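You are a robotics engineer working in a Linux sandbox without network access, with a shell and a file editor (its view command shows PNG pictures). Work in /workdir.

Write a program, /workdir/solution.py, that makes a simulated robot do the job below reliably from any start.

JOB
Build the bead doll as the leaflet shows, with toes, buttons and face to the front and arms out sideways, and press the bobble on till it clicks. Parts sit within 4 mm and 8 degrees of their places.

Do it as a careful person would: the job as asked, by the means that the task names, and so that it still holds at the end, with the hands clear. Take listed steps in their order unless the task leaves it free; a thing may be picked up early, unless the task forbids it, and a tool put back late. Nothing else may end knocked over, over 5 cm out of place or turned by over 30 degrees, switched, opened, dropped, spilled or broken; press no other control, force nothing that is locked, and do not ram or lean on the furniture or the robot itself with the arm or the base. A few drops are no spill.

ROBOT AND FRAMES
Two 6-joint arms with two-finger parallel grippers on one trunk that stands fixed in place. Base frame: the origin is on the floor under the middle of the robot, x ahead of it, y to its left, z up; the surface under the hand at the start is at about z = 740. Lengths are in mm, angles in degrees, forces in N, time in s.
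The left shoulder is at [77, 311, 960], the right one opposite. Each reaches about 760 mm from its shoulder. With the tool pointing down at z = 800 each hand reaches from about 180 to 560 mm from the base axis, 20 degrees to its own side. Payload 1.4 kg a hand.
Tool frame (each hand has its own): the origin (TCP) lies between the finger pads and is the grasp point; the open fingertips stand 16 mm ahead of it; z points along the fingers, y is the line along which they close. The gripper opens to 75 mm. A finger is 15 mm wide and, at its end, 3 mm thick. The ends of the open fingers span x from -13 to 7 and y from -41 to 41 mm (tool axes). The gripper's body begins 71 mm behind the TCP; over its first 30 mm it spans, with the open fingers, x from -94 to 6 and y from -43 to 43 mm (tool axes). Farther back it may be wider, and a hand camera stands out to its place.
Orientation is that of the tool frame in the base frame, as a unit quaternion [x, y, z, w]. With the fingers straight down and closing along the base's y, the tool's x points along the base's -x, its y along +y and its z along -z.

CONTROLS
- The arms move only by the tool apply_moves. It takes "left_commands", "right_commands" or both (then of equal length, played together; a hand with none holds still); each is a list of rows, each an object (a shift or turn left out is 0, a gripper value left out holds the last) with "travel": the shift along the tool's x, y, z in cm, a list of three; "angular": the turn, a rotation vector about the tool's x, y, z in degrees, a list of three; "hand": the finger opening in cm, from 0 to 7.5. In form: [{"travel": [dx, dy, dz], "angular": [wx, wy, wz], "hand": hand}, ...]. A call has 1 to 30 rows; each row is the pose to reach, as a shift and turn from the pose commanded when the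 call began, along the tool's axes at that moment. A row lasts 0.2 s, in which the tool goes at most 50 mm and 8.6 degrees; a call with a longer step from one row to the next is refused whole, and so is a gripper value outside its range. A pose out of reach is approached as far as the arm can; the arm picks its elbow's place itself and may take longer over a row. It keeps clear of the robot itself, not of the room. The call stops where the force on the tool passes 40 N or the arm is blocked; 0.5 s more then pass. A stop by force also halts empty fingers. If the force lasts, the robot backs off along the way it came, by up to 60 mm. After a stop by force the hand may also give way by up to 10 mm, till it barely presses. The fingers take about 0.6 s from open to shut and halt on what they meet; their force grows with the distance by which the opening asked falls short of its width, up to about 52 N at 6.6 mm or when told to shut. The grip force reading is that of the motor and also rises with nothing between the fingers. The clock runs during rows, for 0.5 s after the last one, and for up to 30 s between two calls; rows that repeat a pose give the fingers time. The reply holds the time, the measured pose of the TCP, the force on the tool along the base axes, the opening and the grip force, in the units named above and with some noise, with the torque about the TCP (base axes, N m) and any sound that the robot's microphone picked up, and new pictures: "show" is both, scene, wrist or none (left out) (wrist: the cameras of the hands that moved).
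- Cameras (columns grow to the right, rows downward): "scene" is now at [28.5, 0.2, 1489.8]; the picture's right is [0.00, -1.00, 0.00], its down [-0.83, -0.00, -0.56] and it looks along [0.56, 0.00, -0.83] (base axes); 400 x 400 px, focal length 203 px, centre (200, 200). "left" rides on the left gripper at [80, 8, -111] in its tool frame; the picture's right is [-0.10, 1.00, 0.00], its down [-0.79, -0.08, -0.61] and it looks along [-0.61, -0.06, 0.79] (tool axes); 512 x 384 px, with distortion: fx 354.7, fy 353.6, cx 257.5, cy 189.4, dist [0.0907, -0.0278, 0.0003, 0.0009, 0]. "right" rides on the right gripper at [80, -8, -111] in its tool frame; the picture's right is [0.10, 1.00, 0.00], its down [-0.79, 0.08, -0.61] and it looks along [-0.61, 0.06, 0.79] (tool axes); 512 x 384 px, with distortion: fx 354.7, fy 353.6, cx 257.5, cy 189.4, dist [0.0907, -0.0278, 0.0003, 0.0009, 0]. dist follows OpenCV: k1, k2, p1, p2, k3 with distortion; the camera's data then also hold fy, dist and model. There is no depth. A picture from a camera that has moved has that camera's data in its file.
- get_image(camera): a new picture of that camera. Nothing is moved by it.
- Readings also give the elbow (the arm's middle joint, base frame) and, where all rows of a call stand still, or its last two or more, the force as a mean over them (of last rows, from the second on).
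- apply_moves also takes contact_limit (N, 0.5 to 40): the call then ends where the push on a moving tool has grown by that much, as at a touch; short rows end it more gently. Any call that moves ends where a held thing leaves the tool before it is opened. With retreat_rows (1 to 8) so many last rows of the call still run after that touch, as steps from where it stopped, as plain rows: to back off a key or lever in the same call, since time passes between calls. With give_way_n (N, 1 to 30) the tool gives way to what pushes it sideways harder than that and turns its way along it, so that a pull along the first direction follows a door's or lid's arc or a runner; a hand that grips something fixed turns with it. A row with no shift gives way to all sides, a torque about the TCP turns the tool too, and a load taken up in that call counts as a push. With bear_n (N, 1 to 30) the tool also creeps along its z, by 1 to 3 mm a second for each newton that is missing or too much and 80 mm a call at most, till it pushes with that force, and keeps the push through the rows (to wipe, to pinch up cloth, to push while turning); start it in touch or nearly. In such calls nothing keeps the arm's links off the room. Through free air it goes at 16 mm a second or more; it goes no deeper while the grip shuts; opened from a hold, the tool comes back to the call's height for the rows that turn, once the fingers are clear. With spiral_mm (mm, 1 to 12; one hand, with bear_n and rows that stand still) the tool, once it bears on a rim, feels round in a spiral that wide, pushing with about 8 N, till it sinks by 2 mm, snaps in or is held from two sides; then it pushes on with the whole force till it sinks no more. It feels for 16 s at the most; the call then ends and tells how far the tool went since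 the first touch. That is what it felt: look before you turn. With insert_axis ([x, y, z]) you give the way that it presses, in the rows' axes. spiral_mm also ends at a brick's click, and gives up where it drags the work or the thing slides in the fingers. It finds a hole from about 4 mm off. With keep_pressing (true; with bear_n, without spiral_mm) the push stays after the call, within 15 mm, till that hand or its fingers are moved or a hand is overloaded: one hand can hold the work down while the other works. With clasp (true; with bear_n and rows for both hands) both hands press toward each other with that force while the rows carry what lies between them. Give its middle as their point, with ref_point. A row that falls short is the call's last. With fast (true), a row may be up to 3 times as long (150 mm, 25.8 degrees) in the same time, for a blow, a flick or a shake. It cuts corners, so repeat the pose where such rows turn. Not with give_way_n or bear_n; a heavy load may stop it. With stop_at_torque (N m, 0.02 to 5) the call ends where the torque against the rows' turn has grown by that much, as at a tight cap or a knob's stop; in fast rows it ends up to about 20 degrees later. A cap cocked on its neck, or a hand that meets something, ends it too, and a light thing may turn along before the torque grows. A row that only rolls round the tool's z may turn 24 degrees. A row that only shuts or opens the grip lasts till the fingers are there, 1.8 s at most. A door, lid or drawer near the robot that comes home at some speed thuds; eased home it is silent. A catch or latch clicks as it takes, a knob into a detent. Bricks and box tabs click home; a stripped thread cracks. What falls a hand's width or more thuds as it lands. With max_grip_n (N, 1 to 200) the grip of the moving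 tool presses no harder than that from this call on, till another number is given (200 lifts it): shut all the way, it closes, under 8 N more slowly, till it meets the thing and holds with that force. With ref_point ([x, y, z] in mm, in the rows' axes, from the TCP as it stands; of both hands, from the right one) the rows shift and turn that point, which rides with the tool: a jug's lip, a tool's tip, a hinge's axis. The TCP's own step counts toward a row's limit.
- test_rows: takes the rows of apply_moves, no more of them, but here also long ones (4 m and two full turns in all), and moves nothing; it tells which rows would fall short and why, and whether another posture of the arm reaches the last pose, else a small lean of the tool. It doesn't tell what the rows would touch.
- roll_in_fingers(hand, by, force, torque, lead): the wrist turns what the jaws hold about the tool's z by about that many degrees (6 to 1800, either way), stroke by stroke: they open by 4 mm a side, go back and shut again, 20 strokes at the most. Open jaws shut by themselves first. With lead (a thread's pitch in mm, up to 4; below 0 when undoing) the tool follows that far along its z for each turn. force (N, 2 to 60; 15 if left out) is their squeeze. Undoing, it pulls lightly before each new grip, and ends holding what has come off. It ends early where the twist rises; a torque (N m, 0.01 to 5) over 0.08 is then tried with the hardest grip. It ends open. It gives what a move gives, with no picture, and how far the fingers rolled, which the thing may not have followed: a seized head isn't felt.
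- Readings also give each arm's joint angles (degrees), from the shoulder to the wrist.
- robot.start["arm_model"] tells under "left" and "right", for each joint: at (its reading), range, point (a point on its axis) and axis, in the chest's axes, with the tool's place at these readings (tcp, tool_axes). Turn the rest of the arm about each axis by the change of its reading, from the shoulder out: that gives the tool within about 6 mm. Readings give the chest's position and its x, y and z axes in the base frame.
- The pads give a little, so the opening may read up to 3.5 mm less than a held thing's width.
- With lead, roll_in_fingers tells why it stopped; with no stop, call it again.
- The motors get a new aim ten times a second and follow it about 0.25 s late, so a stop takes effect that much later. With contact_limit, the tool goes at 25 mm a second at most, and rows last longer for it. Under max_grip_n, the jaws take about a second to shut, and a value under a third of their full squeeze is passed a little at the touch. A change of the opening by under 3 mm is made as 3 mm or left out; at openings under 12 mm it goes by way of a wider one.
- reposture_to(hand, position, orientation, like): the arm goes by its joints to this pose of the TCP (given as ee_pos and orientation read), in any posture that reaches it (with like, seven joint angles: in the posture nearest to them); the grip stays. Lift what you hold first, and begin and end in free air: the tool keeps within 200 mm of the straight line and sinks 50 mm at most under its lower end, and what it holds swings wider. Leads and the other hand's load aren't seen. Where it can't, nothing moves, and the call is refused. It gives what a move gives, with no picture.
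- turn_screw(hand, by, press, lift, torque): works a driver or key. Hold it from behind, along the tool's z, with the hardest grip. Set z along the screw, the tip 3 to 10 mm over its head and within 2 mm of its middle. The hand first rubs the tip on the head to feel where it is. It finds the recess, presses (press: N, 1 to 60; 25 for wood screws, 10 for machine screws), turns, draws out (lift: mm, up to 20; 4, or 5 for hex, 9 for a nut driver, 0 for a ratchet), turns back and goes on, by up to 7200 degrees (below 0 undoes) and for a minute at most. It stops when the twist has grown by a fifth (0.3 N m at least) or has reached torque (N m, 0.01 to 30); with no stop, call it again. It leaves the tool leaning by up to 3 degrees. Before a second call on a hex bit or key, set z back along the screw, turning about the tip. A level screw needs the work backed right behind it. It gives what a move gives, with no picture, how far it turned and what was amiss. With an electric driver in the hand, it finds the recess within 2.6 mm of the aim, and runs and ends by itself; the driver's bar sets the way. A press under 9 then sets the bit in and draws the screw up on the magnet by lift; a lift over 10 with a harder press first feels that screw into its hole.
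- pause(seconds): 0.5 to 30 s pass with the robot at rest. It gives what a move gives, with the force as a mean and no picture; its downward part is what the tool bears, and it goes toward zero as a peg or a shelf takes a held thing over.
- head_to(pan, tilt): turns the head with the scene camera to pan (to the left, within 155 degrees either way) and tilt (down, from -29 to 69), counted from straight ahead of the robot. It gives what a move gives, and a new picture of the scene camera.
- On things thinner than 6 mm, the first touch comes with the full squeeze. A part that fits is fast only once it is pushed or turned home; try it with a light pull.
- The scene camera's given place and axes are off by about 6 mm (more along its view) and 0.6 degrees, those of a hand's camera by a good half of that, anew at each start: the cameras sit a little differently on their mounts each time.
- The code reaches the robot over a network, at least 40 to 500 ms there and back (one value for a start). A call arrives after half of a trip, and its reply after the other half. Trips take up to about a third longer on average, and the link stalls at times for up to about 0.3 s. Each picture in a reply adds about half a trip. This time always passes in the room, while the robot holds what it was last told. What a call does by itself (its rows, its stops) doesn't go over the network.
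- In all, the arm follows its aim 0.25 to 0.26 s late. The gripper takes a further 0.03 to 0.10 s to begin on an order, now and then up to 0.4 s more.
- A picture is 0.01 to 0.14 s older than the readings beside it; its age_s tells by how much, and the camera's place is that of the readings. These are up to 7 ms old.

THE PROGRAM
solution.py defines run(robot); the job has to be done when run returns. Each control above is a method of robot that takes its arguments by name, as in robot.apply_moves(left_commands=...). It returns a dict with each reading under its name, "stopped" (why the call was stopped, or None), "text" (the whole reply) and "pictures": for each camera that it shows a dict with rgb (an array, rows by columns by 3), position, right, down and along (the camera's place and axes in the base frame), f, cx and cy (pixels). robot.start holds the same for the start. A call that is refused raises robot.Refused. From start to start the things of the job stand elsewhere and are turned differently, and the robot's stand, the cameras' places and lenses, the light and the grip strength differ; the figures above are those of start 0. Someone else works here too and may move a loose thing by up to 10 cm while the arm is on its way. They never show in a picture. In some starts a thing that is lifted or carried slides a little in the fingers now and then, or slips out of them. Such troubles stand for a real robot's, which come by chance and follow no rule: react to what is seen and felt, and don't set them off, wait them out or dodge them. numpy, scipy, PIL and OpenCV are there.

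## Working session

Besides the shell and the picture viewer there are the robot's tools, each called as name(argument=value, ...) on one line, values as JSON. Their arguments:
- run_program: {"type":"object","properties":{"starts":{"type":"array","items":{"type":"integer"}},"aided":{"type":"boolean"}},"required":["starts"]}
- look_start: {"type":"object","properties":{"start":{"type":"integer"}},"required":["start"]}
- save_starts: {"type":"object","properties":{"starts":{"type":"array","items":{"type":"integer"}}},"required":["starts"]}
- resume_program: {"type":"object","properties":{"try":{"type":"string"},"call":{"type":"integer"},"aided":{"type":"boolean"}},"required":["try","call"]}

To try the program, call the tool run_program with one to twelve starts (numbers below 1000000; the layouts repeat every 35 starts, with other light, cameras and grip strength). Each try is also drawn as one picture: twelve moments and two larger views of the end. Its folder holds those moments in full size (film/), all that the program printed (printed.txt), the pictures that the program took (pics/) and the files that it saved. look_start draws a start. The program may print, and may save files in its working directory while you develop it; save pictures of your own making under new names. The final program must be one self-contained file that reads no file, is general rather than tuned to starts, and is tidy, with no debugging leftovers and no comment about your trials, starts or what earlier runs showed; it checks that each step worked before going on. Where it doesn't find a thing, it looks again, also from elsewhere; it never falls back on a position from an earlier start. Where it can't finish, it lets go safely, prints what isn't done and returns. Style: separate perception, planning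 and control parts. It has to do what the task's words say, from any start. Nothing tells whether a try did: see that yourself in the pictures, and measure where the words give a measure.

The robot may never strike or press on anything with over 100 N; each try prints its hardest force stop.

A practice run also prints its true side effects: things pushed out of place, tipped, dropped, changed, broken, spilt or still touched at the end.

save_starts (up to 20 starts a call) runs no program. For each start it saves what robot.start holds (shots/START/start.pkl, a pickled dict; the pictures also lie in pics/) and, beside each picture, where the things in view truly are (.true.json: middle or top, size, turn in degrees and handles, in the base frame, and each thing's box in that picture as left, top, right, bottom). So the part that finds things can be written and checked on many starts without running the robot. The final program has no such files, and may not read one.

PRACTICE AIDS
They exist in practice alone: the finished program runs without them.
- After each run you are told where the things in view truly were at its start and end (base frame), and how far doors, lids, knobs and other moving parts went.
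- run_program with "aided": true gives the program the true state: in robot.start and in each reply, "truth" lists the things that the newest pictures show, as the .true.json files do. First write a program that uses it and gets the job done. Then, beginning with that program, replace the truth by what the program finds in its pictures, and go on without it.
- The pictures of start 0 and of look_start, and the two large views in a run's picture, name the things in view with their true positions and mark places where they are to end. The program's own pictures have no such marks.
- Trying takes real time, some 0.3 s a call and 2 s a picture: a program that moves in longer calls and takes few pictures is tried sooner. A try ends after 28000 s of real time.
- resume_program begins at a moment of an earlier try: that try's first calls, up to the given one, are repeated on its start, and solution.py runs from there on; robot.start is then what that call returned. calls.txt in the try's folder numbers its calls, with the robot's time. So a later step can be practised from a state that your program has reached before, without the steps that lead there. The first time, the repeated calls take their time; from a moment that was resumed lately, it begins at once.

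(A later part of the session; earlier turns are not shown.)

run_program(starts=[222,223,224,225,226,227,228,229,230,231,232,497])

```text
start 222: the program ran to its end; ended at 1935 s after 1010 calls; force stops 0; side effects: none; picture: runs/042_start222/film.png
truly, at the start (base frame, mm): doll plinth middle [411.0, 115.0, 783.0], turned -68.0 degrees; doll shoe middle [375.0, -39.0, 747.0], turned -82.0 degrees; striped doll stocking middle [299.0, -71.0, 758.0], turned 106.0 degrees; doll shoe middle [388.0, -178.0, 747.0], turned -94.0 degrees; striped doll stocking middle [360.0, -109.0, 758.0], turned 126.0 degrees; doll skirt middle [265.0, 157.0, 827.0], turned 135.0 degrees; doll flounce middle [526.0, 60.0, 747.0], turned -64.0 degrees; doll sash middle [272.0, 68.0, 744.0], turned -12.0 degrees; doll bodice middle [419.0, -112.0, 758.0], turned 79.0 degrees; doll arm middle [579.0, 163.0, 780.0], turned -24.0 degrees; doll arm middle [518.0, 190.0, 780.0], turned 156.0 degrees; doll ruff middle [230.0, 254.0, 744.0], turned 53.0 degrees; doll head middle [445.0, -23.0, 756.0], turned 4.0 degrees; doll wig middle [295.0, 340.0, 757.0], turned -101.0 degrees; doll hat middle [545.0, -21.0, 748.0], turned -65.0 degrees; hat bobble middle [472.0, -107.0, 749.0], turned -8.0 degrees
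truly, at the end (base frame, mm): doll plinth middle [411.0, 115.0, 783.0], turned -68.0 degrees; doll skirt middle [411.0, 115.0, 894.0], turned 112.0 degrees; doll flounce middle [411.0, 115.0, 854.0], turned -97.0 degrees; doll sash middle [411.0, 115.0, 866.0], turned -71.0 degrees; doll bodice middle [411.0, 114.0, 888.0], turned -71.0 degrees; doll arm middle [400.0, 146.0, 879.0], turned 109.0 degrees; doll ruff middle [411.0, 114.0, 910.0], turned -7.0 degrees; doll head middle [411.0, 115.0, 931.0], turned -68.0 degrees; doll wig middle [411.0, 114.0, 937.0], turned -69.0 degrees; doll hat middle [411.0, 115.0, 962.0], turned -114.0 degrees; hat bobble middle [411.0, 115.0, 981.0], turned -17.0 degrees; pink kit box right lid wing middle [190.0, 493.0, 741.0], turned to 0.0 degrees (shut 90.0, open 0.0); pink kit box lid flap middle [314.0, 475.0, 741.0], turned to 0.0 degrees (shut 90.0, open 0.0); pink kit box lid middle [261.0, 548.0, 741.0], turned to 0.0 degrees (shut 90.0, open 0.0); pink kit box back wall middle [205.0, 625.0, 741.0], turned to -0.0 degrees (shut 90.0, open 0.0); pink kit box left lid wing middle [335.0, 599.0, 741.0], turned to 0.0 degrees (shut 90.0, open 0.0)
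truly, parts that move: pink kit box lid flap turns from 90 (shut) to 0 (open) degrees: 0 at the start, 0 to 0 on the way, 0 at the end; pink kit box right lid wing turns from 90 (shut) to 0 (open) degrees: 0 at the start, 0 to 0 on the way, 0 at the end; pink kit box lid turns from 90 (shut) to 0 (open) degrees: 0 at the start, 0 to 0 on the way, 0 at the end; pink kit box right back ear turns from 90 (shut) to 0 (open) degrees: 0 at the start, 0 to 0 on the way, 0 at the end; pink kit box back wall turns from 90 (shut) to 0 (open) degrees: -0 at the start, -0 to -0 on the way, -0 at the end; pink kit box left lid wing turns from 90 (shut) to 0 (open) degrees: 0 at the start, 0 to 0 on the way, 0 at the end; pink kit box right side turns from 90 (shut) to 0 (open) degrees: -0 at the start, -0 to -0 on the way, -0 at the end
The doll is built and the bobble has clicked.

start 223: the program ran to its end; ended at 2154 s after 1132 calls; force stops 0; side effects: none; picture: runs/042_start223/film.png
truly, at the start (base frame, mm): doll plinth middle [462.0, 66.0, 783.0], turned -49.0 degrees; doll shoe middle [580.0, -15.0, 747.0], turned 174.0 degrees; striped doll stocking middle [565.0, -122.0, 758.0], turned -172.0 degrees; doll shoe middle [328.0, -74.0, 747.0], turned -103.0 degrees; striped doll stocking middle [319.0, 143.0, 758.0], turned -112.0 degrees; doll skirt middle [395.0, 205.0, 827.0], turned -5.0 degrees; doll flounce middle [508.0, -60.0, 747.0], turned -109.0 degrees; doll sash middle [223.0, 190.0, 744.0], turned -159.0 degrees; doll bodice middle [433.0, -182.0, 758.0], turned 112.0 degrees; doll arm middle [543.0, 155.0, 780.0], turned -78.0 degrees; doll arm middle [529.0, 221.0, 780.0], turned 102.0 degrees; doll ruff middle [332.0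, 82.0, 744.0], turned -110.0 degrees; doll head middle [334.0, 5.0, 756.0], turned 72.0 degrees; doll wig middle [425.0, 303.0, 757.0], turned -151.0 degrees; doll hat middle [409.0, -93.0, 748.0], turned 151.0 degrees; hat bobble middle [508.0, -135.0, 749.0], turned 169.0 degrees
truly, at the end (base frame, mm): doll plinth middle [462.0, 66.0, 783.0], turned -49.0 degrees; doll skirt middle [462.0, 66.0, 894.0], turned -50.0 degrees; doll flounce middle [461.0, 66.0, 854.0], turned -63.0 degrees; doll sash middle [461.0, 66.0, 866.0], turned 90.0 degrees; doll bodice middle [461.0, 66.0, 888.0], turned -50.0 degrees; doll arm middle [440.0, 92.0, 879.0], turned 130.0 degrees; doll ruff middle [461.0, 67.0, 910.0], turned -30.0 degrees; doll head middle [461.0, 66.0, 931.0], turned -49.0 degrees; doll wig middle [462.0, 67.0, 937.0], turned -52.0 degrees; doll hat middle [462.0, 66.0, 962.0], turned 128.0 degrees; hat bobble middle [462.0, 66.0, 981.0], turned -160.0 degrees; pink kit box right lid wing middle [239.0, 443.0, 741.0], turned to 0.0 degrees (shut 90.0, open 0.0); pink kit box right back ear middle [173.0, 517.0, 741.0], turned to 0.0 degrees (shut 90.0, open 0.0); pink kit box lid middle [310.0, 498.0, 741.0], turned to 0.0 degrees (shut 90.0, open 0.0); pink kit box back wall middle [254.0, 575.0, 741.0], turned to -0.0 degrees (shut 90.0, open 0.0); pink kit box lid flap middle [363.0, 425.0, 741.0], turned to 0.0 degrees (shut 90.0, open 0.0)
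truly, parts that move: pink kit box right lid wing turns from 90 (shut) to 0 (open) degrees: 0 at the start, 0 to 0 on the way, 0 at the end; pink kit box lid flap turns from 90 (shut) to 0 (open) degrees: 0 at the start, 0 to 0 on the way, 0 at the end; pink kit box lid turns from 90 (shut) to 0 (open) degrees: 0 at the start, 0 to 0 on the way, 0 at the end; pink kit box right back ear turns from 90 (shut) to 0 (open) degrees: 0 at the start, 0 to 0 on the way, 0 at the end; pink kit box right side turns from 90 (shut) to 0 (open) degrees: -0 at the start, -0 to -0 on the way, -0 at the end; pink kit box left lid wing turns from 90 (shut) to 0 (open) degrees: 0 at the start, 0 to 0 on the way, 0 at the end; pink kit box back wall turns from 90 (shut) to 0 (open) degrees: -0 at the start, -0 to -0 on the way, -0 at the end
The doll is built and the bobble has clicked.

start 224: the program ran to its end; ended at 2654 s after 1243 calls; force stops 0; side effects: none; picture: runs/042_start224/film.png
truly, at the start (base frame, mm): doll plinth middle [501.0, 29.0, 783.0], turned -102.0 degrees; doll shoe middle [453.0, 255.0, 747.0], turned 109.0 degrees; striped doll stocking middle [441.0, -115.0, 758.0], turned -107.0 degrees; doll shoe middle [311.0, -5.0, 747.0], turned -124.0 degrees; doll skirt middle [644.0, 131.0, 827.0], turned -52.0 degrees; doll flounce middle [301.0, -95.0, 747.0], turned 39.0 degrees; doll sash middle [323.0, 128.0, 744.0], turned -20.0 degrees; doll bodice middle [412.0, 117.0, 758.0], turned 80.0 degrees; doll arm middle [609.0, -109.0, 780.0], turned -117.0 degrees; doll arm middle [639.0, -49.0, 780.0], turned 63.0 degrees; doll ruff middle [541.0, 250.0, 744.0], turned -143.0 degrees; doll head middle [475.0, 188.0, 756.0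], turned 89.0 degrees; doll wig middle [611.0, 291.0, 757.0], turned 174.0 degrees; doll hat middle [530.0, -194.0, 748.0], turned -114.0 degrees; hat bobble middle [342.0, -171.0, 749.0], turned -78.0 degrees; pink kit box right lid wing middle [624.0, 427.0, 741.0], turned to 0.0 degrees (shut 90.0, open 0.0)
truly, at the end (base frame, mm): doll plinth middle [501.0, 29.0, 783.0], turned -102.0 degrees; doll skirt middle [501.0, 30.0, 894.0], turned -102.0 degrees; doll flounce middle [501.0, 30.0, 854.0], turned 109.0 degrees; doll sash middle [501.0, 30.0, 866.0], turned -66.0 degrees; doll bodice middle [501.0, 30.0, 888.0], turned -105.0 degrees; doll arm middle [510.0, 62.0, 879.0], turned 75.0 degrees; doll ruff middle [501.0, 29.0, 910.0], turned -165.0 degrees; doll head middle [501.0, 30.0, 931.0], turned -102.0 degrees; doll wig middle [501.0, 30.0, 937.0], turned -102.0 degrees; doll hat middle [501.0, 30.0, 962.0], turned -66.0 degrees; hat bobble middle [501.0, 30.0, 981.0], turned -40.0 degrees
truly, parts that move: pink kit box right lid wing turns from 90 (shut) to 0 (open) degrees: 0 at the start, 0 to 0 on the way, 0 at the end; pink kit box lid flap turns from 90 (shut) to 0 (open) degrees: 0 at the start, 0 to 0 on the way, 0 at the end; pink kit box left lid wing turns from 90 (shut) to 0 (open) degrees: 0 at the start, 0 to 0 on the way, 0 at the end; pink kit box lid turns from 90 (shut) to 0 (open) degrees: 0 at the start, 0 to 0 on the way, 0 at the end; pink kit box right back ear turns from 90 (shut) to 0 (open) degrees: 0 at the start, 0 to 0 on the way, 0 at the end; pink kit box back wall turns from 90 (shut) to 0 (open) degrees: -0 at the start, -0 to -0 on the way, -0 at the end; pink kit box left back ear turns from 90 (shut) to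 0 (open) degrees: 0 at the start, 0 to 0 on the way, 0 at the end; pink kit box right side turns from 90 (shut) to 0 (open) degrees: -0 at the start, -0 to -0 on the way, -0 at the end
The doll is built and the bobble has clicked.

start 225: the program ran to its end; ended at 2032 s after 1104 calls; force stops 0; side effects: none; picture: runs/042_start225/film.png
truly, at the start (base frame, mm): doll plinth middle [422.0, 117.0, 783.0], turned -84.0 degrees; doll shoe middle [203.0, 369.0, 747.0], turned -29.0 degrees; striped doll stocking middle [355.0, 242.0, 758.0], turned -95.0 degrees; doll shoe middle [283.0, 110.0, 747.0], turned -16.0 degrees; striped doll stocking middle [404.0, 238.0, 758.0], turned 61.0 degrees; doll skirt middle [204.0, 96.0, 827.0], turned 35.0 degrees; doll flounce middle [527.0, 52.0, 747.0], turned -64.0 degrees; doll sash middle [294.0, 230.0, 744.0], turned -117.0 degrees; doll bodice middle [337.0, -73.0, 758.0], turned 119.0 degrees; doll arm middle [557.0, 154.0, 780.0], turned -55.0 degrees; doll arm middle [518.0, 209.0, 780.0], turned 125.0 degrees; doll ruff middle [214.0, 276.0, 744.0], turned 37.0 degrees; doll head middle [406.0, -122.0, 756.0], turned -10.0 degrees; doll wig middle [349.0, 350.0, 757.0], turned 171.0 degrees; doll hat middle [526.0, -45.0, 748.0], turned 108.0 degrees; hat bobble middle [331.0, 33.0, 749.0], turned 13.0 degrees
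truly, at the end (base frame, mm): doll plinth middle [423.0, 117.0, 783.0], turned -84.0 degrees; doll shoe middle [415.0, 101.0, 763.0], turned -83.0 degrees; striped doll stocking middle [421.0, 132.0, 789.0], turned -26.0 degrees; doll shoe middle [411.0, 130.0, 763.0], turned -84.0 degrees; striped doll stocking middle [424.0, 102.0, 789.0], turned 46.0 degrees; doll skirt middle [423.0, 116.0, 894.0], turned -85.0 degrees; doll flounce middle [423.0, 116.0, 854.0], turned -142.0 degrees; doll sash middle [423.0, 116.0, 866.0], turned -145.0 degrees; doll bodice middle [423.0, 117.0, 888.0], turned -85.0 degrees; doll arm middle [426.0, 83.0, 879.0], turned -81.0 degrees; doll arm middle [420.0, 150.0, 879.0], turned 93.0 degrees; doll ruff middle [423.0, 116.0, 910.0], turned -177.0 degrees; doll head middle [422.0, 116.0, 931.0], turned -87.0 degrees; doll wig middle [423.0, 116.0, 937.0], turned -83.0 degrees; doll hat middle [422.0, 116.0, 962.0], turned 78.0 degrees; pink kit box right lid wing middle [190.0, 493.0, 741.0], turned to 0.0 degrees (shut 90.0, open 0.0)
truly, parts that move: pink kit box lid flap turns from 90 (shut) to 0 (open) degrees: 0 at the start, 0 to 0 on the way, 0 at the end; pink kit box right lid wing turns from 90 (shut) to 0 (open) degrees: 0 at the start, 0 to 0 on the way, 0 at the end; pink kit box lid turns from 90 (shut) to 0 (open) degrees: 0 at the start, 0 to 0 on the way, 0 at the end; pink kit box back wall turns from 90 (shut) to 0 (open) degrees: -0 at the start, -0 to -0 on the way, -0 at the end; pink kit box right back ear turns from 90 (shut) to 0 (open) degrees: 0 at the start, 0 to 0 on the way, 0 at the end; pink kit box left lid wing turns from 90 (shut) to 0 (open) degrees: 0 at the start, 0 to 0 on the way, 0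 at the end
The doll is built and the bobble has clicked.

start 226: the program ran to its end; ended at 2428 s after 1151 calls; force stops 0; side effects: none; picture: runs/042_start226/film.png
truly, at the start (base frame, mm): doll plinth middle [413.0, 126.0, 783.0], turned -54.0 degrees; doll shoe middle [431.0, 17.0, 747.0], turned -99.0 degrees; striped doll stocking middle [305.0, 195.0, 758.0], turned 84.0 degrees; doll shoe middle [428.0, -147.0, 747.0], turned -145.0 degrees; striped doll stocking middle [298.0, 275.0, 758.0], turned -148.0 degrees; doll skirt middle [412.0, 297.0, 827.0], turned 62.0 degrees; doll flounce middle [356.0, -98.0, 747.0], turned 0.0 degrees; doll sash middle [237.0, 121.0, 744.0], turned 107.0 degrees; doll bodice middle [487.0, -94.0, 758.0], turned 81.0 degrees; doll arm middle [566.0, 119.0, 780.0], turned -53.0 degrees; doll arm middle [526.0, 172.0, 780.0], turned 127.0 degrees; doll head middle [301.0, 119.0, 756.0], turned -54.0 degrees; doll wig middle [384.0, 420.0, 757.0], turned 162.0 degrees; doll hat middle [565.0, -3.0, 748.0], turned -45.0 degrees; hat bobble middle [297.0, -52.0, 749.0], turned 83.0 degrees; arm rest middle [546.0, 145.0, 773.0], turned -53.0 degrees
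truly, at the end (base frame, mm): doll plinth middle [413.0, 126.0, 783.0], turned -54.0 degrees; doll skirt middle [413.0, 126.0, 894.0], turned 125.0 degrees; doll flounce middle [414.0, 125.0, 854.0], turned -35.0 degrees; doll sash middle [413.0, 125.0, 866.0], turned 40.0 degrees; doll bodice middle [414.0, 126.0, 888.0], turned -55.0 degrees; doll arm middle [395.0, 153.0, 879.0], turned 123.0 degrees; doll ruff middle [414.0, 125.0, 910.0], turned 131.0 degrees; doll head middle [413.0, 125.0, 931.0], turned -54.0 degrees; doll wig middle [414.0, 126.0, 937.0], turned -56.0 degrees; doll hat middle [413.0, 126.0, 962.0], turned -79.0 degrees; hat bobble middle [413.0, 126.0, 981.0], turned 149.0 degrees; pink kit box right lid wing middle [190.0, 493.0, 741.0], turned to 0.0 degrees (shut 90.0, open 0.0); pink kit box lid flap middle [314.0, 475.0, 741.0], turned to 0.0 degrees (shut 90.0, open 0.0); pink kit box lid middle [261.0, 548.0, 741.0], turned to 0.0 degrees (shut 90.0, open 0.0); pink kit box back wall middle [205.0, 625.0, 741.0], turned to -0.0 degrees (shut 90.0, open 0.0); pink kit box left lid wing middle [335.0, 599.0, 741.0], turned to 0.0 degrees (shut 90.0, open 0.0)
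truly, parts that move: pink kit box lid flap turns from 90 (shut) to 0 (open) degrees: 0 at the start, 0 to 0 on the way, 0 at the end; pink kit box right lid wing turns from 90 (shut) to 0 (open) degrees: 0 at the start, 0 to 0 on the way, 0 at the end; pink kit box lid turns from 90 (shut) to 0 (open) degrees: 0 at the start, 0 to 0 on the way, 0 at the end; pink kit box right back ear turns from 90 (shut) to 0 (open) degrees: 0 at the start, 0 to 0 on the way, 0 at the end; pink kit box back wall turns from 90 (shut) to 0 (open) degrees: -0 at the start, -0 to -0 on the way, -0 at the end; pink kit box left lid wing turns from 90 (shut) to 0 (open) degrees: 0 at the start, 0 to 0 on the way, 0 at the end; pink kit box right side turns from 90 (shut) to 0 (open) degrees: -0 at the start, -0 to -0 on the way, -0 at the end; pink kit box left back ear turns from 90 (shut) to 0 (open) degrees: 0 at the start, 0 to 0 on the way, 0 at the end
The doll is built and the bobble has clicked.

start 227: the program ran to its end; ended at 2369 s after 1086 calls; force stops 0; side effects: none; picture: runs/042_start227/film.png
truly, at the start (base frame, mm): doll plinth middle [508.0, 93.0, 783.0], turned -107.0 degrees; doll shoe middle [718.0, 278.0, 747.0], turned -164.0 degrees; doll shoe middle [447.0, 206.0, 747.0], turned -97.0 degrees; striped doll stocking middle [337.0, 100.0, 758.0], turned 60.0 degrees; doll skirt middle [623.0, 294.0, 827.0], turned 121.0 degrees; doll flounce middle [475.0, -64.0, 747.0], turned 113.0 degrees; doll bodice middle [435.0, -149.0, 758.0], turned -10.0 degrees; doll arm middle [615.0, 8.0, 780.0], turned -110.0 degrees; doll arm middle [638.0, 71.0, 780.0], turned 70.0 degrees; doll ruff middle [466.0, 298.0, 744.0], turned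 47.0 degrees; doll head middle [326.0, 219.0, 756.0], turned -39.0 degrees; doll wig middle [389.0, 257.0, 757.0], turned -65.0 degrees; doll hat middle [352.0, -86.0, 748.0], turned -122.0 degrees; hat bobble middle [296.0, -122.0, 749.0], turned -35.0 degrees; arm rest middle [626.0, 39.0, 773.0], turned -110.0 degrees
truly, at the end (base frame, mm): doll plinth middle [508.0, 93.0, 783.0], turned -107.0 degrees; doll skirt middle [508.0, 93.0, 894.0], turned 72.0 degrees; doll flounce middle [508.0, 93.0, 854.0], turned 139.0 degrees; doll sash middle [508.0, 93.0, 866.0], turned -61.0 degrees; doll bodice middle [508.0, 93.0, 888.0], turned -106.0 degrees; doll arm middle [499.0, 61.0, 879.0], turned -106.0 degrees; doll arm middle [518.0, 125.0, 879.0], turned 71.0 degrees; doll ruff middle [508.0, 92.0, 910.0], turned -90.0 degrees; doll head middle [507.0, 93.0, 931.0], turned -108.0 degrees; doll wig middle [508.0, 92.0, 937.0], turned -106.0 degrees; doll hat middle [508.0, 93.0, 962.0], turned -53.0 degrees; hat bobble middle [508.0, 93.0, 981.0], turned 14.0 degrees
truly, parts that move: pink kit box right lid wing turns from 90 (shut) to 0 (open) degrees: 0 at the start, 0 to 0 on the way, 0 at the end; pink kit box lid flap turns from 90 (shut) to 0 (open) degrees: 0 at the start, 0 to 0 on the way, 0 at the end; pink kit box lid turns from 90 (shut) to 0 (open) degrees: 0 at the start, 0 to 0 on the way, 0 at the end; pink kit box left lid wing turns from 90 (shut) to 0 (open) degrees: 0 at the start, 0 to 0 on the way, 0 at the end; pink kit box right back ear turns from 90 (shut) to 0 (open) degrees: 0 at the start, 0 to 0 on the way, 0 at the end
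The doll is built and the bobble has clicked.

start 228: the program ran to its end; ended at 2106 s after 1098 calls; force stops 0; side effects: none; picture: runs/042_start228/film.png
truly, at the start (base frame, mm): doll plinth middle [441.0, 108.0, 783.0], turned -60.0 degrees; striped doll stocking middle [387.0, -132.0, 758.0], turned 44.0 degrees; doll shoe middle [302.0, 124.0, 747.0], turned 50.0 degrees; striped doll stocking middle [380.0, 240.0, 758.0], turned -42.0 degrees; doll skirt middle [465.0, 265.0, 827.0], turned -38.0 degrees; doll flounce middle [287.0, 193.0, 747.0], turned 171.0 degrees; doll bodice middle [500.0, -56.0, 758.0], turned 103.0 degrees; doll arm middle [589.0, 113.0, 780.0], turned -72.0 degrees; doll arm middle [569.0, 177.0, 780.0], turned 108.0 degrees; doll ruff middle [475.0, 384.0, 744.0], turned 73.0 degrees; doll head middle [353.0, -57.0, 756.0], turned 97.0 degrees; doll wig middle [315.0, 369.0, 757.0], turned 98.0 degrees; doll hat middle [615.0, 14.0, 748.0], turned -24.0 degrees; hat bobble middle [531.0, -127.0, 749.0], turned -100.0 degrees; pink kit box lid flap middle [363.0, 475.0, 741.0], turned to 0.0 degrees (shut 90.0, open 0.0); arm rest middle [579.0, 144.0, 773.0], turned -72.0 degrees
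truly, at the end (base frame, mm): doll plinth middle [441.0, 108.0, 783.0], turned -60.0 degrees; doll skirt middle [441.0, 108.0, 894.0], turned -61.0 degrees; doll flounce middle [441.0, 108.0, 854.0], turned 165.0 degrees; doll sash middle [441.0, 108.0, 866.0], turned -152.0 degrees; doll bodice middle [441.0, 108.0, 888.0], turned -59.0 degrees; doll arm middle [424.0, 137.0, 879.0], turned 118.0 degrees; doll ruff middle [442.0, 108.0, 910.0], turned 5.0 degrees; doll head middle [441.0, 108.0, 931.0], turned -60.0 degrees; doll wig middle [442.0, 108.0, 937.0], turned -60.0 degrees; doll hat middle [441.0, 107.0, 962.0], turned 16.0 degrees; hat bobble middle [441.0, 108.0, 981.0], turned -71.0 degrees; pink kit box right lid wing middle [239.0, 493.0, 741.0], turned to 0.0 degrees (shut 90.0, open 0.0); pink kit box lid middle [310.0, 548.0, 741.0], turned to 0.0 degrees (shut 90.0, open 0.0); pink kit box right back ear middle [173.0, 567.0, 741.0], turned to 0.0 degrees (shut 90.0, open 0.0); pink kit box lid flap middle [363.0, 475.0, 741.0], turned to 0.0 degrees (shut 90.0, open 0.0); pink kit box back wall middle [254.0, 625.0, 741.0], turned to -0.0 degrees (shut 90.0, open 0.0)
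truly, parts that move: pink kit box lid flap turns from 90 (shut) to 0 (open) degrees: 0 at the start, 0 to 0 on the way, 0 at the end; pink kit box right lid wing turns from 90 (shut) to 0 (open) degrees: 0 at the start, 0 to 0 on the way, 0 at the end; pink kit box lid turns from 90 (shut) to 0 (open) degrees: 0 at the start, 0 to 0 on the way, 0 at the end; pink kit box left lid wing turns from 90 (shut) to 0 (open) degrees: 0 at the start, 0 to 0 on the way, 0 at the end; pink kit box right back ear turns from 90 (shut) to 0 (open) degrees: 0 at the start, 0 to 0 on the way, 0 at the end; pink kit box right side turns from 90 (shut) to 0 (open) degrees: -0 at the start, -0 to -0 on the way, -0 at the end; pink kit box left back ear turns from 90 (shut) to 0 (open) degrees: 0 at the start, 0 to 0 on the way, 0 at the end; pink kit box back wall turns from 90 (shut) to 0 (open) degrees: -0 at the start, -0 to -0 on the way, -0 at the end
The doll is built and the bobble has clicked.

start 229: the program ran to its end; ended at 2633 s after 1237 calls; force stops 0; side effects: none; picture: runs/042_start229/film.png
truly, at the start (base frame, mm): doll plinth middle [463.0, 26.0, 783.0], turned -54.0 degrees; doll shoe middle [380.0, -197.0, 747.0], turned 178.0 degrees; striped doll stocking middle [435.0, -287.0, 758.0], turned 42.0 degrees; doll shoe middle [334.0, 66.0, 747.0], turned 155.0 degrees; striped doll stocking middle [340.0, 285.0, 758.0], turned 121.0 degrees; doll skirt middle [298.0, 161.0, 827.0], turned -14.0 degrees; doll flounce middle [566.0, -86.0, 747.0], turned -51.0 degrees; doll sash middle [405.0, 310.0, 744.0], turned 167.0 degrees; doll bodice middle [447.0, -194.0, 758.0], turned 109.0 degrees; doll arm middle [558.0, 112.0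, 780.0], turned -39.0 degrees; doll arm middle [505.0, 154.0, 780.0], turned 141.0 degrees; doll ruff middle [239.0, 25.0, 744.0], turned 174.0 degrees; doll head middle [347.0, -88.0, 756.0], turned -97.0 degrees; doll wig middle [399.0, 177.0, 757.0], turned 78.0 degrees; doll hat middle [563.0, -181.0, 748.0], turned 136.0 degrees; hat bobble middle [329.0, -12.0, 749.0], turned -66.0 degrees
truly, at the end (base frame, mm): doll plinth middle [463.0, 26.0, 783.0], turned -54.0 degrees; doll skirt middle [463.0, 25.0, 894.0], turned -54.0 degrees; doll flounce middle [463.0, 25.0, 854.0], turned -7.0 degrees; doll bodice middle [463.0, 25.0, 888.0], turned -58.0 degrees; doll arm middle [445.0, 53.0, 879.0], turned 125.0 degrees; doll ruff middle [463.0, 25.0, 910.0], turned -5.0 degrees; doll wig middle [464.0, 26.0, 937.0], turned -54.0 degrees; doll hat middle [463.0, 25.0, 962.0], turned 170.0 degrees; hat bobble middle [463.0, 25.0, 981.0], turned -20.0 degrees; pink kit box back wall middle [255.0, 525.0, 741.0], turned to -0.0 degrees (shut 90.0, open 0.0); pink kit box right lid wing middle [240.0, 393.0, 741.0], turned to 0.0 degrees (shut 90.0, open 0.0); pink kit box lid middle [311.0, 448.0, 741.0], turned to 0.0 degrees (shut 90.0, open 0.0); pink kit box middle [196.0, 606.0, 741.0], turned -144.0 degrees; pink kit box left back ear middle [335.0, 584.0, 741.0], turned to 0.0 degrees (shut 90.0, open 0.0); pink kit box left lid wing middle [385.0, 499.0, 741.0], turned to 0.0 degrees (shut 90.0, open 0.0); pink kit box lid flap middle [364.0, 375.0, 741.0], turned to 0.0 degrees (shut 90.0, open 0.0)
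truly, parts that move: pink kit box right lid wing turns from 90 (shut) to 0 (open) degrees: 0 at the start, 0 to 0 on the way, 0 at the end; pink kit box lid turns from 90 (shut) to 0 (open) degrees: 0 at the start, 0 to 0 on the way, 0 at the end; pink kit box lid flap turns from 90 (shut) to 0 (open) degrees: 0 at the start, 0 to 0 on the way, 0 at the end; pink kit box left lid wing turns from 90 (shut) to 0 (open) degrees: 0 at the start, 0 to 0 on the way, 0 at the end; pink kit box back wall turns from 90 (shut) to 0 (open) degrees: -0 at the start, -0 to -0 on the way, -0 at the end; pink kit box right back ear turns from 90 (shut) to 0 (open) degrees: 0 at the start, 0 to 0 on the way, 0 at the end; pink kit box right side turns from 90 (shut) to 0 (open) degrees: -0 at the start, -0 to -0 on the way, -0 at the end; pink kit box left back ear turns from 90 (shut) to 0 (open) degrees: 0 at the start, 0 to 0 on the way, 0 at the end
The doll is built and the bobble has clicked.

start 230: the program ran to its end; ended at 2064 s after 1002 calls; force stops 0; side effects: none; picture: runs/042_start230/film.png
truly, at the start (base frame, mm): doll plinth middle [458.0, 31.0, 783.0], turned -68.0 degrees; doll shoe middle [344.0, 86.0, 747.0], turned -60.0 degrees; striped doll stocking middle [335.0, -9.0, 758.0], turned 97.0 degrees; doll shoe middle [400.0, -219.0, 747.0], turned -107.0 degrees; striped doll stocking middle [337.0, 290.0, 758.0], turned 163.0 degrees; doll skirt middle [446.0, 163.0, 827.0], turned -52.0 degrees; doll flounce middle [379.0, -148.0, 747.0], turned 49.0 degrees; doll sash middle [228.0, 103.0, 744.0], turned 15.0 degrees; doll bodice middle [516.0, -109.0, 758.0], turned -79.0 degrees; doll arm middle [590.0, 5.0,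 748.0], turned 72.0 degrees; doll arm middle [559.0, 173.0, 780.0], turned 115.0 degrees; doll ruff middle [319.0, 209.0, 744.0], turned -37.0 degrees; doll head middle [242.0, 179.0, 756.0], turned 166.0 degrees; doll wig middle [404.0, 330.0, 757.0], turned -118.0 degrees; doll hat middle [595.0, -77.0, 748.0], turned -52.0 degrees; hat bobble middle [539.0, -178.0, 749.0], turned -73.0 degrees
truly, at the end (base frame, mm): doll plinth middle [458.0, 32.0, 783.0], turned -68.0 degrees; doll skirt middle [457.0, 31.0, 894.0], turned -68.0 degrees; doll flounce middle [457.0, 31.0, 854.0], turned 39.0 degrees; doll sash middle [457.0, 31.0, 866.0], turned -92.0 degrees; doll bodice middle [457.0, 32.0, 888.0], turned -69.0 degrees; doll arm middle [445.0, 63.0, 879.0], turned 110.0 degrees; doll ruff middle [457.0, 31.0, 910.0], turned -37.0 degrees; doll head middle [457.0, 31.0, 931.0], turned -69.0 degrees; doll wig middle [458.0, 31.0, 937.0], turned -68.0 degrees; doll hat middle [457.0, 31.0, 962.0], turned -11.0 degrees; hat bobble middle [457.0, 31.0, 981.0], turned -5.0 degrees; pink kit box right lid wing middle [240.0, 443.0, 741.0], turned to 0.0 degrees (shut 90.0, open 0.0); pink kit box right back ear middle [173.0, 517.0, 741.0], turned to 0.0 degrees (shut 90.0, open 0.0); pink kit box lid middle [311.0, 498.0, 741.0], turned to 0.0 degrees (shut 90.0, open 0.0); pink kit box back wall middle [255.0, 575.0, 741.0], turned to -0.0 degrees (shut 90.0, open 0.0); pink kit box lid flap middle [364.0, 425.0, 741.0], turned to 0.0 degrees (shut 90.0, open 0.0)
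truly, parts that move: pink kit box right lid wing turns from 90 (shut) to 0 (open) degrees: 0 at the start, 0 to 0 on the way, 0 at the end; pink kit box lid turns from 90 (shut) to 0 (open) degrees: 0 at the start, 0 to 0 on the way, 0 at the end; pink kit box right back ear turns from 90 (shut) to 0 (open) degrees: 0 at the start, 0 to 0 on the way, 0 at the end; pink kit box back wall turns from 90 (shut) to 0 (open) degrees: -0 at the start, -0 to -0 on the way, -0 at the end; pink kit box lid flap turns from 90 (shut) to 0 (open) degrees: 0 at the start, 0 to 0 on the way, 0 at the end; pink kit box left lid wing turns from 90 (shut) to 0 (open) degrees: 0 at the start, 0 to 0 on the way, 0 at the end; pink kit box right side turns from 90 (shut) to 0 (open) degrees: -0 at the start, -0 to -0 on the way, -0 at the end; pink kit box right front ear turns from 90 (shut) to 0 (open) degrees: -0 at the start, -0 to -0 on the way, -0 at the end
The doll is built and the bobble has clicked.

start 231: the program ran to its end; ended at 1720 s after 947 calls; force stops 0; side effects: none; picture: runs/042_start231/film.png
truly, at the start (base frame, mm): doll plinth middle [444.0, 81.0, 783.0], turned -62.0 degrees; doll shoe middle [303.0, 296.0, 747.0], turned -150.0 degrees; striped doll stocking middle [332.0, 32.0, 758.0], turned -10.0 degrees; doll shoe middle [353.0, -129.0, 747.0], turned -128.0 degrees; striped doll stocking middle [308.0, 96.0, 758.0], turned -53.0 degrees; doll skirt middle [476.0, 343.0, 827.0], turned 169.0 degrees; doll flounce middle [465.0, -152.0, 747.0], turned -84.0 degrees; doll sash middle [323.0, 203.0, 744.0], turned -64.0 degrees; doll bodice middle [401.0, -57.0, 758.0], turned 49.0 degrees; doll arm middle [536.0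, 185.0, 780.0], turned -19.0 degrees; doll arm middle [473.0, 207.0, 780.0], turned 161.0 degrees; doll ruff middle [264.0, 36.0, 744.0], turned -95.0 degrees; doll head middle [317.0, -53.0, 756.0], turned 170.0 degrees; doll wig middle [223.0, 110.0, 757.0], turned 83.0 degrees; doll hat middle [574.0, -105.0, 748.0], turned 169.0 degrees; hat bobble middle [575.0, 2.0, 749.0], turned 59.0 degrees
truly, at the end (base frame, mm): doll plinth middle [444.0, 81.0, 783.0], turned -62.0 degrees; doll skirt middle [443.0, 82.0, 894.0], turned 118.0 degrees; doll flounce middle [444.0, 82.0, 854.0], turned -44.0 degrees; doll sash middle [444.0, 81.0, 866.0], turned -108.0 degrees; doll bodice middle [444.0, 81.0, 888.0], turned -63.0 degrees; doll arm middle [429.0, 111.0, 879.0], turned 116.0 degrees; doll ruff middle [444.0, 81.0, 910.0], turned -17.0 degrees; doll head middle [443.0, 81.0, 931.0], turned -61.0 degrees; doll wig middle [444.0, 82.0, 937.0], turned -62.0 degrees; doll hat middle [443.0, 81.0, 962.0], turned -154.0 degrees; hat bobble middle [443.0, 82.0, 981.0], turned 64.0 degrees; pink kit box right lid wing middle [239.0, 443.0, 741.0], turned to 0.0 degrees (shut 90.0, open 0.0); pink kit box right back ear middle [173.0, 517.0, 741.0], turned to 0.0 degrees (shut 90.0, open 0.0); pink kit box lid middle [310.0, 498.0, 741.0], turned to 0.0 degrees (shut 90.0, open 0.0); pink kit box back wall middle [254.0, 575.0, 741.0], turned to -0.0 degrees (shut 90.0, open 0.0); pink kit box lid flap middle [363.0, 425.0, 741.0], turned to 0.0 degrees (shut 90.0, open 0.0)
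truly, parts that move: pink kit box right lid wing turns from 90 (shut) to 0 (open) degrees: 0 at the start, 0 to 0 on the way, 0 at the end; pink kit box lid turns from 90 (shut) to 0 (open) degrees: 0 at the start, 0 to 0 on the way, 0 at the end; pink kit box back wall turns from 90 (shut) to 0 (open) degrees: -0 at the start, -0 to -0 on the way, -0 at the end; pink kit box right back ear turns from 90 (shut) to 0 (open) degrees: 0 at the start, 0 to 0 on the way, 0 at the end; pink kit box lid flap turns from 90 (shut) to 0 (open) degrees: 0 at the start, 0 to 0 on the way, 0 at the end; pink kit box left lid wing turns from 90 (shut) to 0 (open) degrees: 0 at the start, 0 to 0 on the way, 0 at the end; pink kit box right side turns from 90 (shut) to 0 (open) degrees: -0 at the start, -0 to -0 on the way, -0 at the end; pink kit box right front ear turns from 90 (shut) to 0 (open) degrees: -0 at the start, -0 to -0 on the way, -0 at the end
The doll is built and the bobble has clicked.

start 232: the program ran to its end; ended at 1852 s after 967 calls; force stops 0; side effects: none; picture: runs/042_start232/film.png
truly, at the start (base frame, mm): doll plinth middle [455.0, 59.0, 783.0], turned -72.0 degrees; doll shoe middle [365.0, -159.0, 747.0], turned -140.0 degrees; striped doll stocking middle [444.0, 198.0, 758.0], turned 2.0 degrees; doll shoe middle [468.0, -55.0, 747.0], turned -168.0 degrees; doll skirt middle [457.0, 333.0, 827.0], turned -179.0 degrees; doll flounce middle [567.0, 9.0, 747.0], turned -54.0 degrees; doll sash middle [323.0, 57.0, 744.0], turned -82.0 degrees; doll bodice middle [438.0, -227.0, 758.0], turned -137.0 degrees; doll arm middle [588.0, 125.0, 780.0], turned -54.0 degrees; doll arm middle [548.0, 180.0, 780.0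], turned 126.0 degrees; doll ruff middle [338.0, 230.0, 744.0], turned 96.0 degrees; doll head middle [371.0, -78.0, 756.0], turned 178.0 degrees; doll wig middle [310.0, 328.0, 757.0], turned 51.0 degrees; doll hat middle [604.0, -63.0, 748.0], turned -50.0 degrees; hat bobble middle [474.0, -126.0, 749.0], turned -4.0 degrees; arm rest middle [568.0, 152.0, 773.0], turned -54.0 degrees
truly, at the end (base frame, mm): doll plinth middle [455.0, 59.0, 783.0], turned -72.0 degrees; doll skirt middle [455.0, 60.0, 894.0], turned 107.0 degrees; doll flounce middle [455.0, 59.0, 854.0], turned -47.0 degrees; doll sash middle [455.0, 60.0, 866.0], turned -120.0 degrees; doll bodice middle [455.0, 60.0, 888.0], turned -71.0 degrees; doll arm middle [466.0, 28.0, 879.0], turned -69.0 degrees; doll arm middle [445.0, 92.0, 879.0], turned 104.0 degrees; doll ruff middle [455.0, 60.0, 910.0], turned 76.0 degrees; doll head middle [455.0, 60.0, 931.0], turned -75.0 degrees; doll wig middle [456.0, 60.0, 937.0], turned -74.0 degrees; doll hat middle [455.0, 60.0, 962.0], turned -14.0 degrees; hat bobble middle [455.0, 60.0, 981.0], turned 3.0 degrees; pink kit box right lid wing middle [239.0, 443.0, 741.0], turned to 0.0 degrees (shut 90.0, open 0.0); pink kit box right back ear middle [173.0, 517.0, 741.0], turned to 0.0 degrees (shut 90.0, open 0.0); pink kit box lid middle [310.0, 498.0, 741.0], turned to 0.0 degrees (shut 90.0, open 0.0); pink kit box back wall middle [254.0, 575.0, 741.0], turned to -0.0 degrees (shut 90.0, open 0.0)
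truly, parts that move: pink kit box right lid wing turns from 90 (shut) to 0 (open) degrees: 0 at the start, 0 to 0 on the way, 0 at the end; pink kit box lid flap turns from 90 (shut) to 0 (open) degrees: 0 at the start, 0 to 0 on the way, 0 at the end; pink kit box lid turns from 90 (shut) to 0 (open) degrees: 0 at the start, 0 to 0 on the way, 0 at the end; pink kit box left lid wing turns from 90 (shut) to 0 (open) degrees: 0 at the start, 0 to 0 on the way, 0 at the end; pink kit box right back ear turns from 90 (shut) to 0 (open) degrees: 0 at the start, 0 to 0 on the way, 0 at the end; pink kit box back wall turns from 90 (shut) to 0 (open) degrees: -0 at the start, -0 to -0 on the way, -0 at the end; pink kit box right side turns from 90 (shut) to 0 (open) degrees: -0 at the start, -0 to -0 on the way, -0 at the end
The doll is built and the bobble has clicked.

start 497: the program ran to its end; ended at 1944 s after 990 calls; force stops 0; side effects: none; picture: runs/042_start497/film.png
truly, at the start (base frame, mm): doll plinth middle [463.0, 126.0, 783.0], turned -54.0 degrees; doll shoe middle [307.0, -22.0, 747.0], turned 64.0 degrees; striped doll stocking middle [353.0, -112.0, 758.0], turned -52.0 degrees; doll shoe middle [398.0, -56.0, 747.0], turned 49.0 degrees; striped doll stocking middle [349.0, 263.0, 758.0], turned -64.0 degrees; doll skirt middle [454.0, 255.0, 827.0], turned -13.0 degrees; doll flounce middle [510.0, -26.0, 747.0], turned -48.0 degrees; doll sash middle [332.0, 135.0, 744.0], turned -102.0 degrees; doll bodice middle [426.0, 12.0, 758.0], turned 5.0 degrees; doll arm middle [501.0, -11.0, 753.0], turned -67.0 degrees; doll arm middle [559.0, 219.0, 780.0], turned 119.0 degrees; doll ruff middle [193.0, 178.0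, 744.0], turned -71.0 degrees; doll head middle [425.0, 344.0, 756.0], turned -68.0 degrees; doll wig middle [334.0, 67.0, 757.0], turned -15.0 degrees; doll hat middle [613.0, 20.0, 748.0], turned -26.0 degrees; hat bobble middle [501.0, -114.0, 749.0], turned 97.0 degrees
truly, at the end (base frame, mm): doll plinth middle [463.0, 126.0, 783.0], turned -54.0 degrees; doll shoe middle [446.0, 133.0, 763.0], turned -54.0 degrees; striped doll stocking middle [472.0, 113.0, 789.0], turned -36.0 degrees; doll shoe middle [464.0, 108.0, 763.0], turned -53.0 degrees; striped doll stocking middle [455.0, 138.0, 789.0], turned -34.0 degrees; doll skirt middle [463.0, 125.0, 894.0], turned -55.0 degrees; doll flounce middle [464.0, 125.0, 854.0], turned -24.0 degrees; doll sash middle [464.0, 125.0, 866.0], turned -29.0 degrees; doll bodice middle [464.0, 125.0, 888.0], turned -55.0 degrees; doll arm middle [483.0, 98.0, 879.0], turned -53.0 degrees; doll arm middle [445.0, 152.0, 879.0], turned 125.0 degrees; doll ruff middle [463.0, 125.0, 910.0], turned 5.0 degrees; doll head middle [463.0, 126.0, 931.0], turned -55.0 degrees; doll wig middle [463.0, 126.0, 937.0], turned -54.0 degrees; doll hat middle [463.0, 125.0, 962.0], turned -49.0 degrees; hat bobble middle [463.0, 125.0, 981.0], turned 114.0 degrees
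truly, parts that move: pink kit box right lid wing turns from 90 (shut) to 0 (open) degrees: 0 at the start, 0 to 0 on the way, 0 at the end; pink kit box lid turns from 90 (shut) to 0 (open) degrees: 0 at the start, 0 to 0 on the way, 0 at the end; pink kit box right back ear turns from 90 (shut) to 0 (open) degrees: 0 at the start, 0 to 0 on the way, 0 at the end; pink kit box lid flap turns from 90 (shut) to 0 (open) degrees: 0 at the start, 0 to 0 on the way, 0 at the end; pink kit box back wall turns from 90 (shut) to 0 (open) degrees: -0 at the start, -0 to -0 on the way, -0 at the end; pink kit box left lid wing turns from 90 (shut) to 0 (open) degrees: 0 at the start, 0 to 0 on the way, 0 at the end; pink kit box right side turns from 90 (shut) to 0 (open) degrees: -0 at the start, -0 to -0 on the way, -0 at the end; pink kit box right front ear turns from 90 (shut) to 0 (open) degrees: -0 at the start, -0 to -0 on the way, -0 at the end
The doll is built and the bobble has clicked.
```

```bash
cd /workdir; cat w/ends.py; echo; cat w/fin.py; export OMP_NUM_THREADS=1 OPENBLAS_NUM_THREADS=1; python w/ends.py 042; ls runs/042_start225 runs/042_start225/film; cat runs/042_start*/printed.txt | sort | uniq -c
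```

```text
import cv2,glob,numpy as np,sys
rows=[]
for d in sorted(glob.glob(f'/workdir/runs/{sys.argv[1]}_start*')):
    if 'built' not in open(d+'/printed.txt').read(): continue
    fs=sorted((int(f.split('/')[-1].split('_')[0]),f) for f in glob.glob(d+'/pics/*.png'))
    ims=[cv2.resize(cv2.imread(f),(256,192),interpolation=cv2.INTER_AREA) for k,f in fs[-4:]]
    cv2.putText(ims[0],d[-3:],(3,16),0,.6,(0,255,255),2); rows.append(np.hstack(ims))
while len(rows)%2: rows.append(rows[0]*0)
cv2.imwrite('/workdir/w/b.png',np.vstack([np.hstack(rows[i:i+2]) for i in range(0,len(rows),2)]))

import sys,re,glob
for run in sys.argv[1:]:
  for d in sorted(glob.glob(f'/workdir/runs/{run}*')):
    L=open(d+'/log.txt').read().split('\n')
    k=max([i for i,l in enumerate(L) if '=====' in l and ('None' in l or 'bobble' in l)] or [0]); out=[]
    k=[i for i,l in enumerate(L) if '===== None' in l]; k=k[0] if k else len(L)-25
    for l in L[k:]:
        m=re.search(r'checked (\w+) est .*? y(-?[\d.]+) t.*?true .*? y(-?\d+) t(\d+).*?plinth est .*? y(-?[\d.]+) true .* y(-?\d+)',l)
        if m and m[1] not in('hat','bobble'):
            w=lambda a:(a+90)%180-90
            out.append(f"{m[1][:4]} {w(float(m[2])-float(m[5])):.0f}/{w(float(m[3])-float(m[6])):.0f}"+(f"t{m[4]}" if int(m[4])>1 else '')+('' if l.rstrip().endswith('True') else '?'))
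    tr=[re.sub(r'\s*trouble\s+(the )?',' ',l)[:42] for l in L if '] trouble' in l]
    print(d.split('/')[-1],'; '.join(out),'|',len(tr),' '.join(tr[:6]))
runs/042_start225:
calls.txt
film
film.png
pics
printed.txt
solution.py

runs/042_start225/film:
00_0s.png
01_54s.png
02_122s.png
03_192s.png
04_308s.png
05_485s.png
06_740s.png
07_915s.png
08_1130s.png
09_1389s.png
10_1713s.png
11_2032s.png
     12 The doll is built and the bobble has clicked.
```

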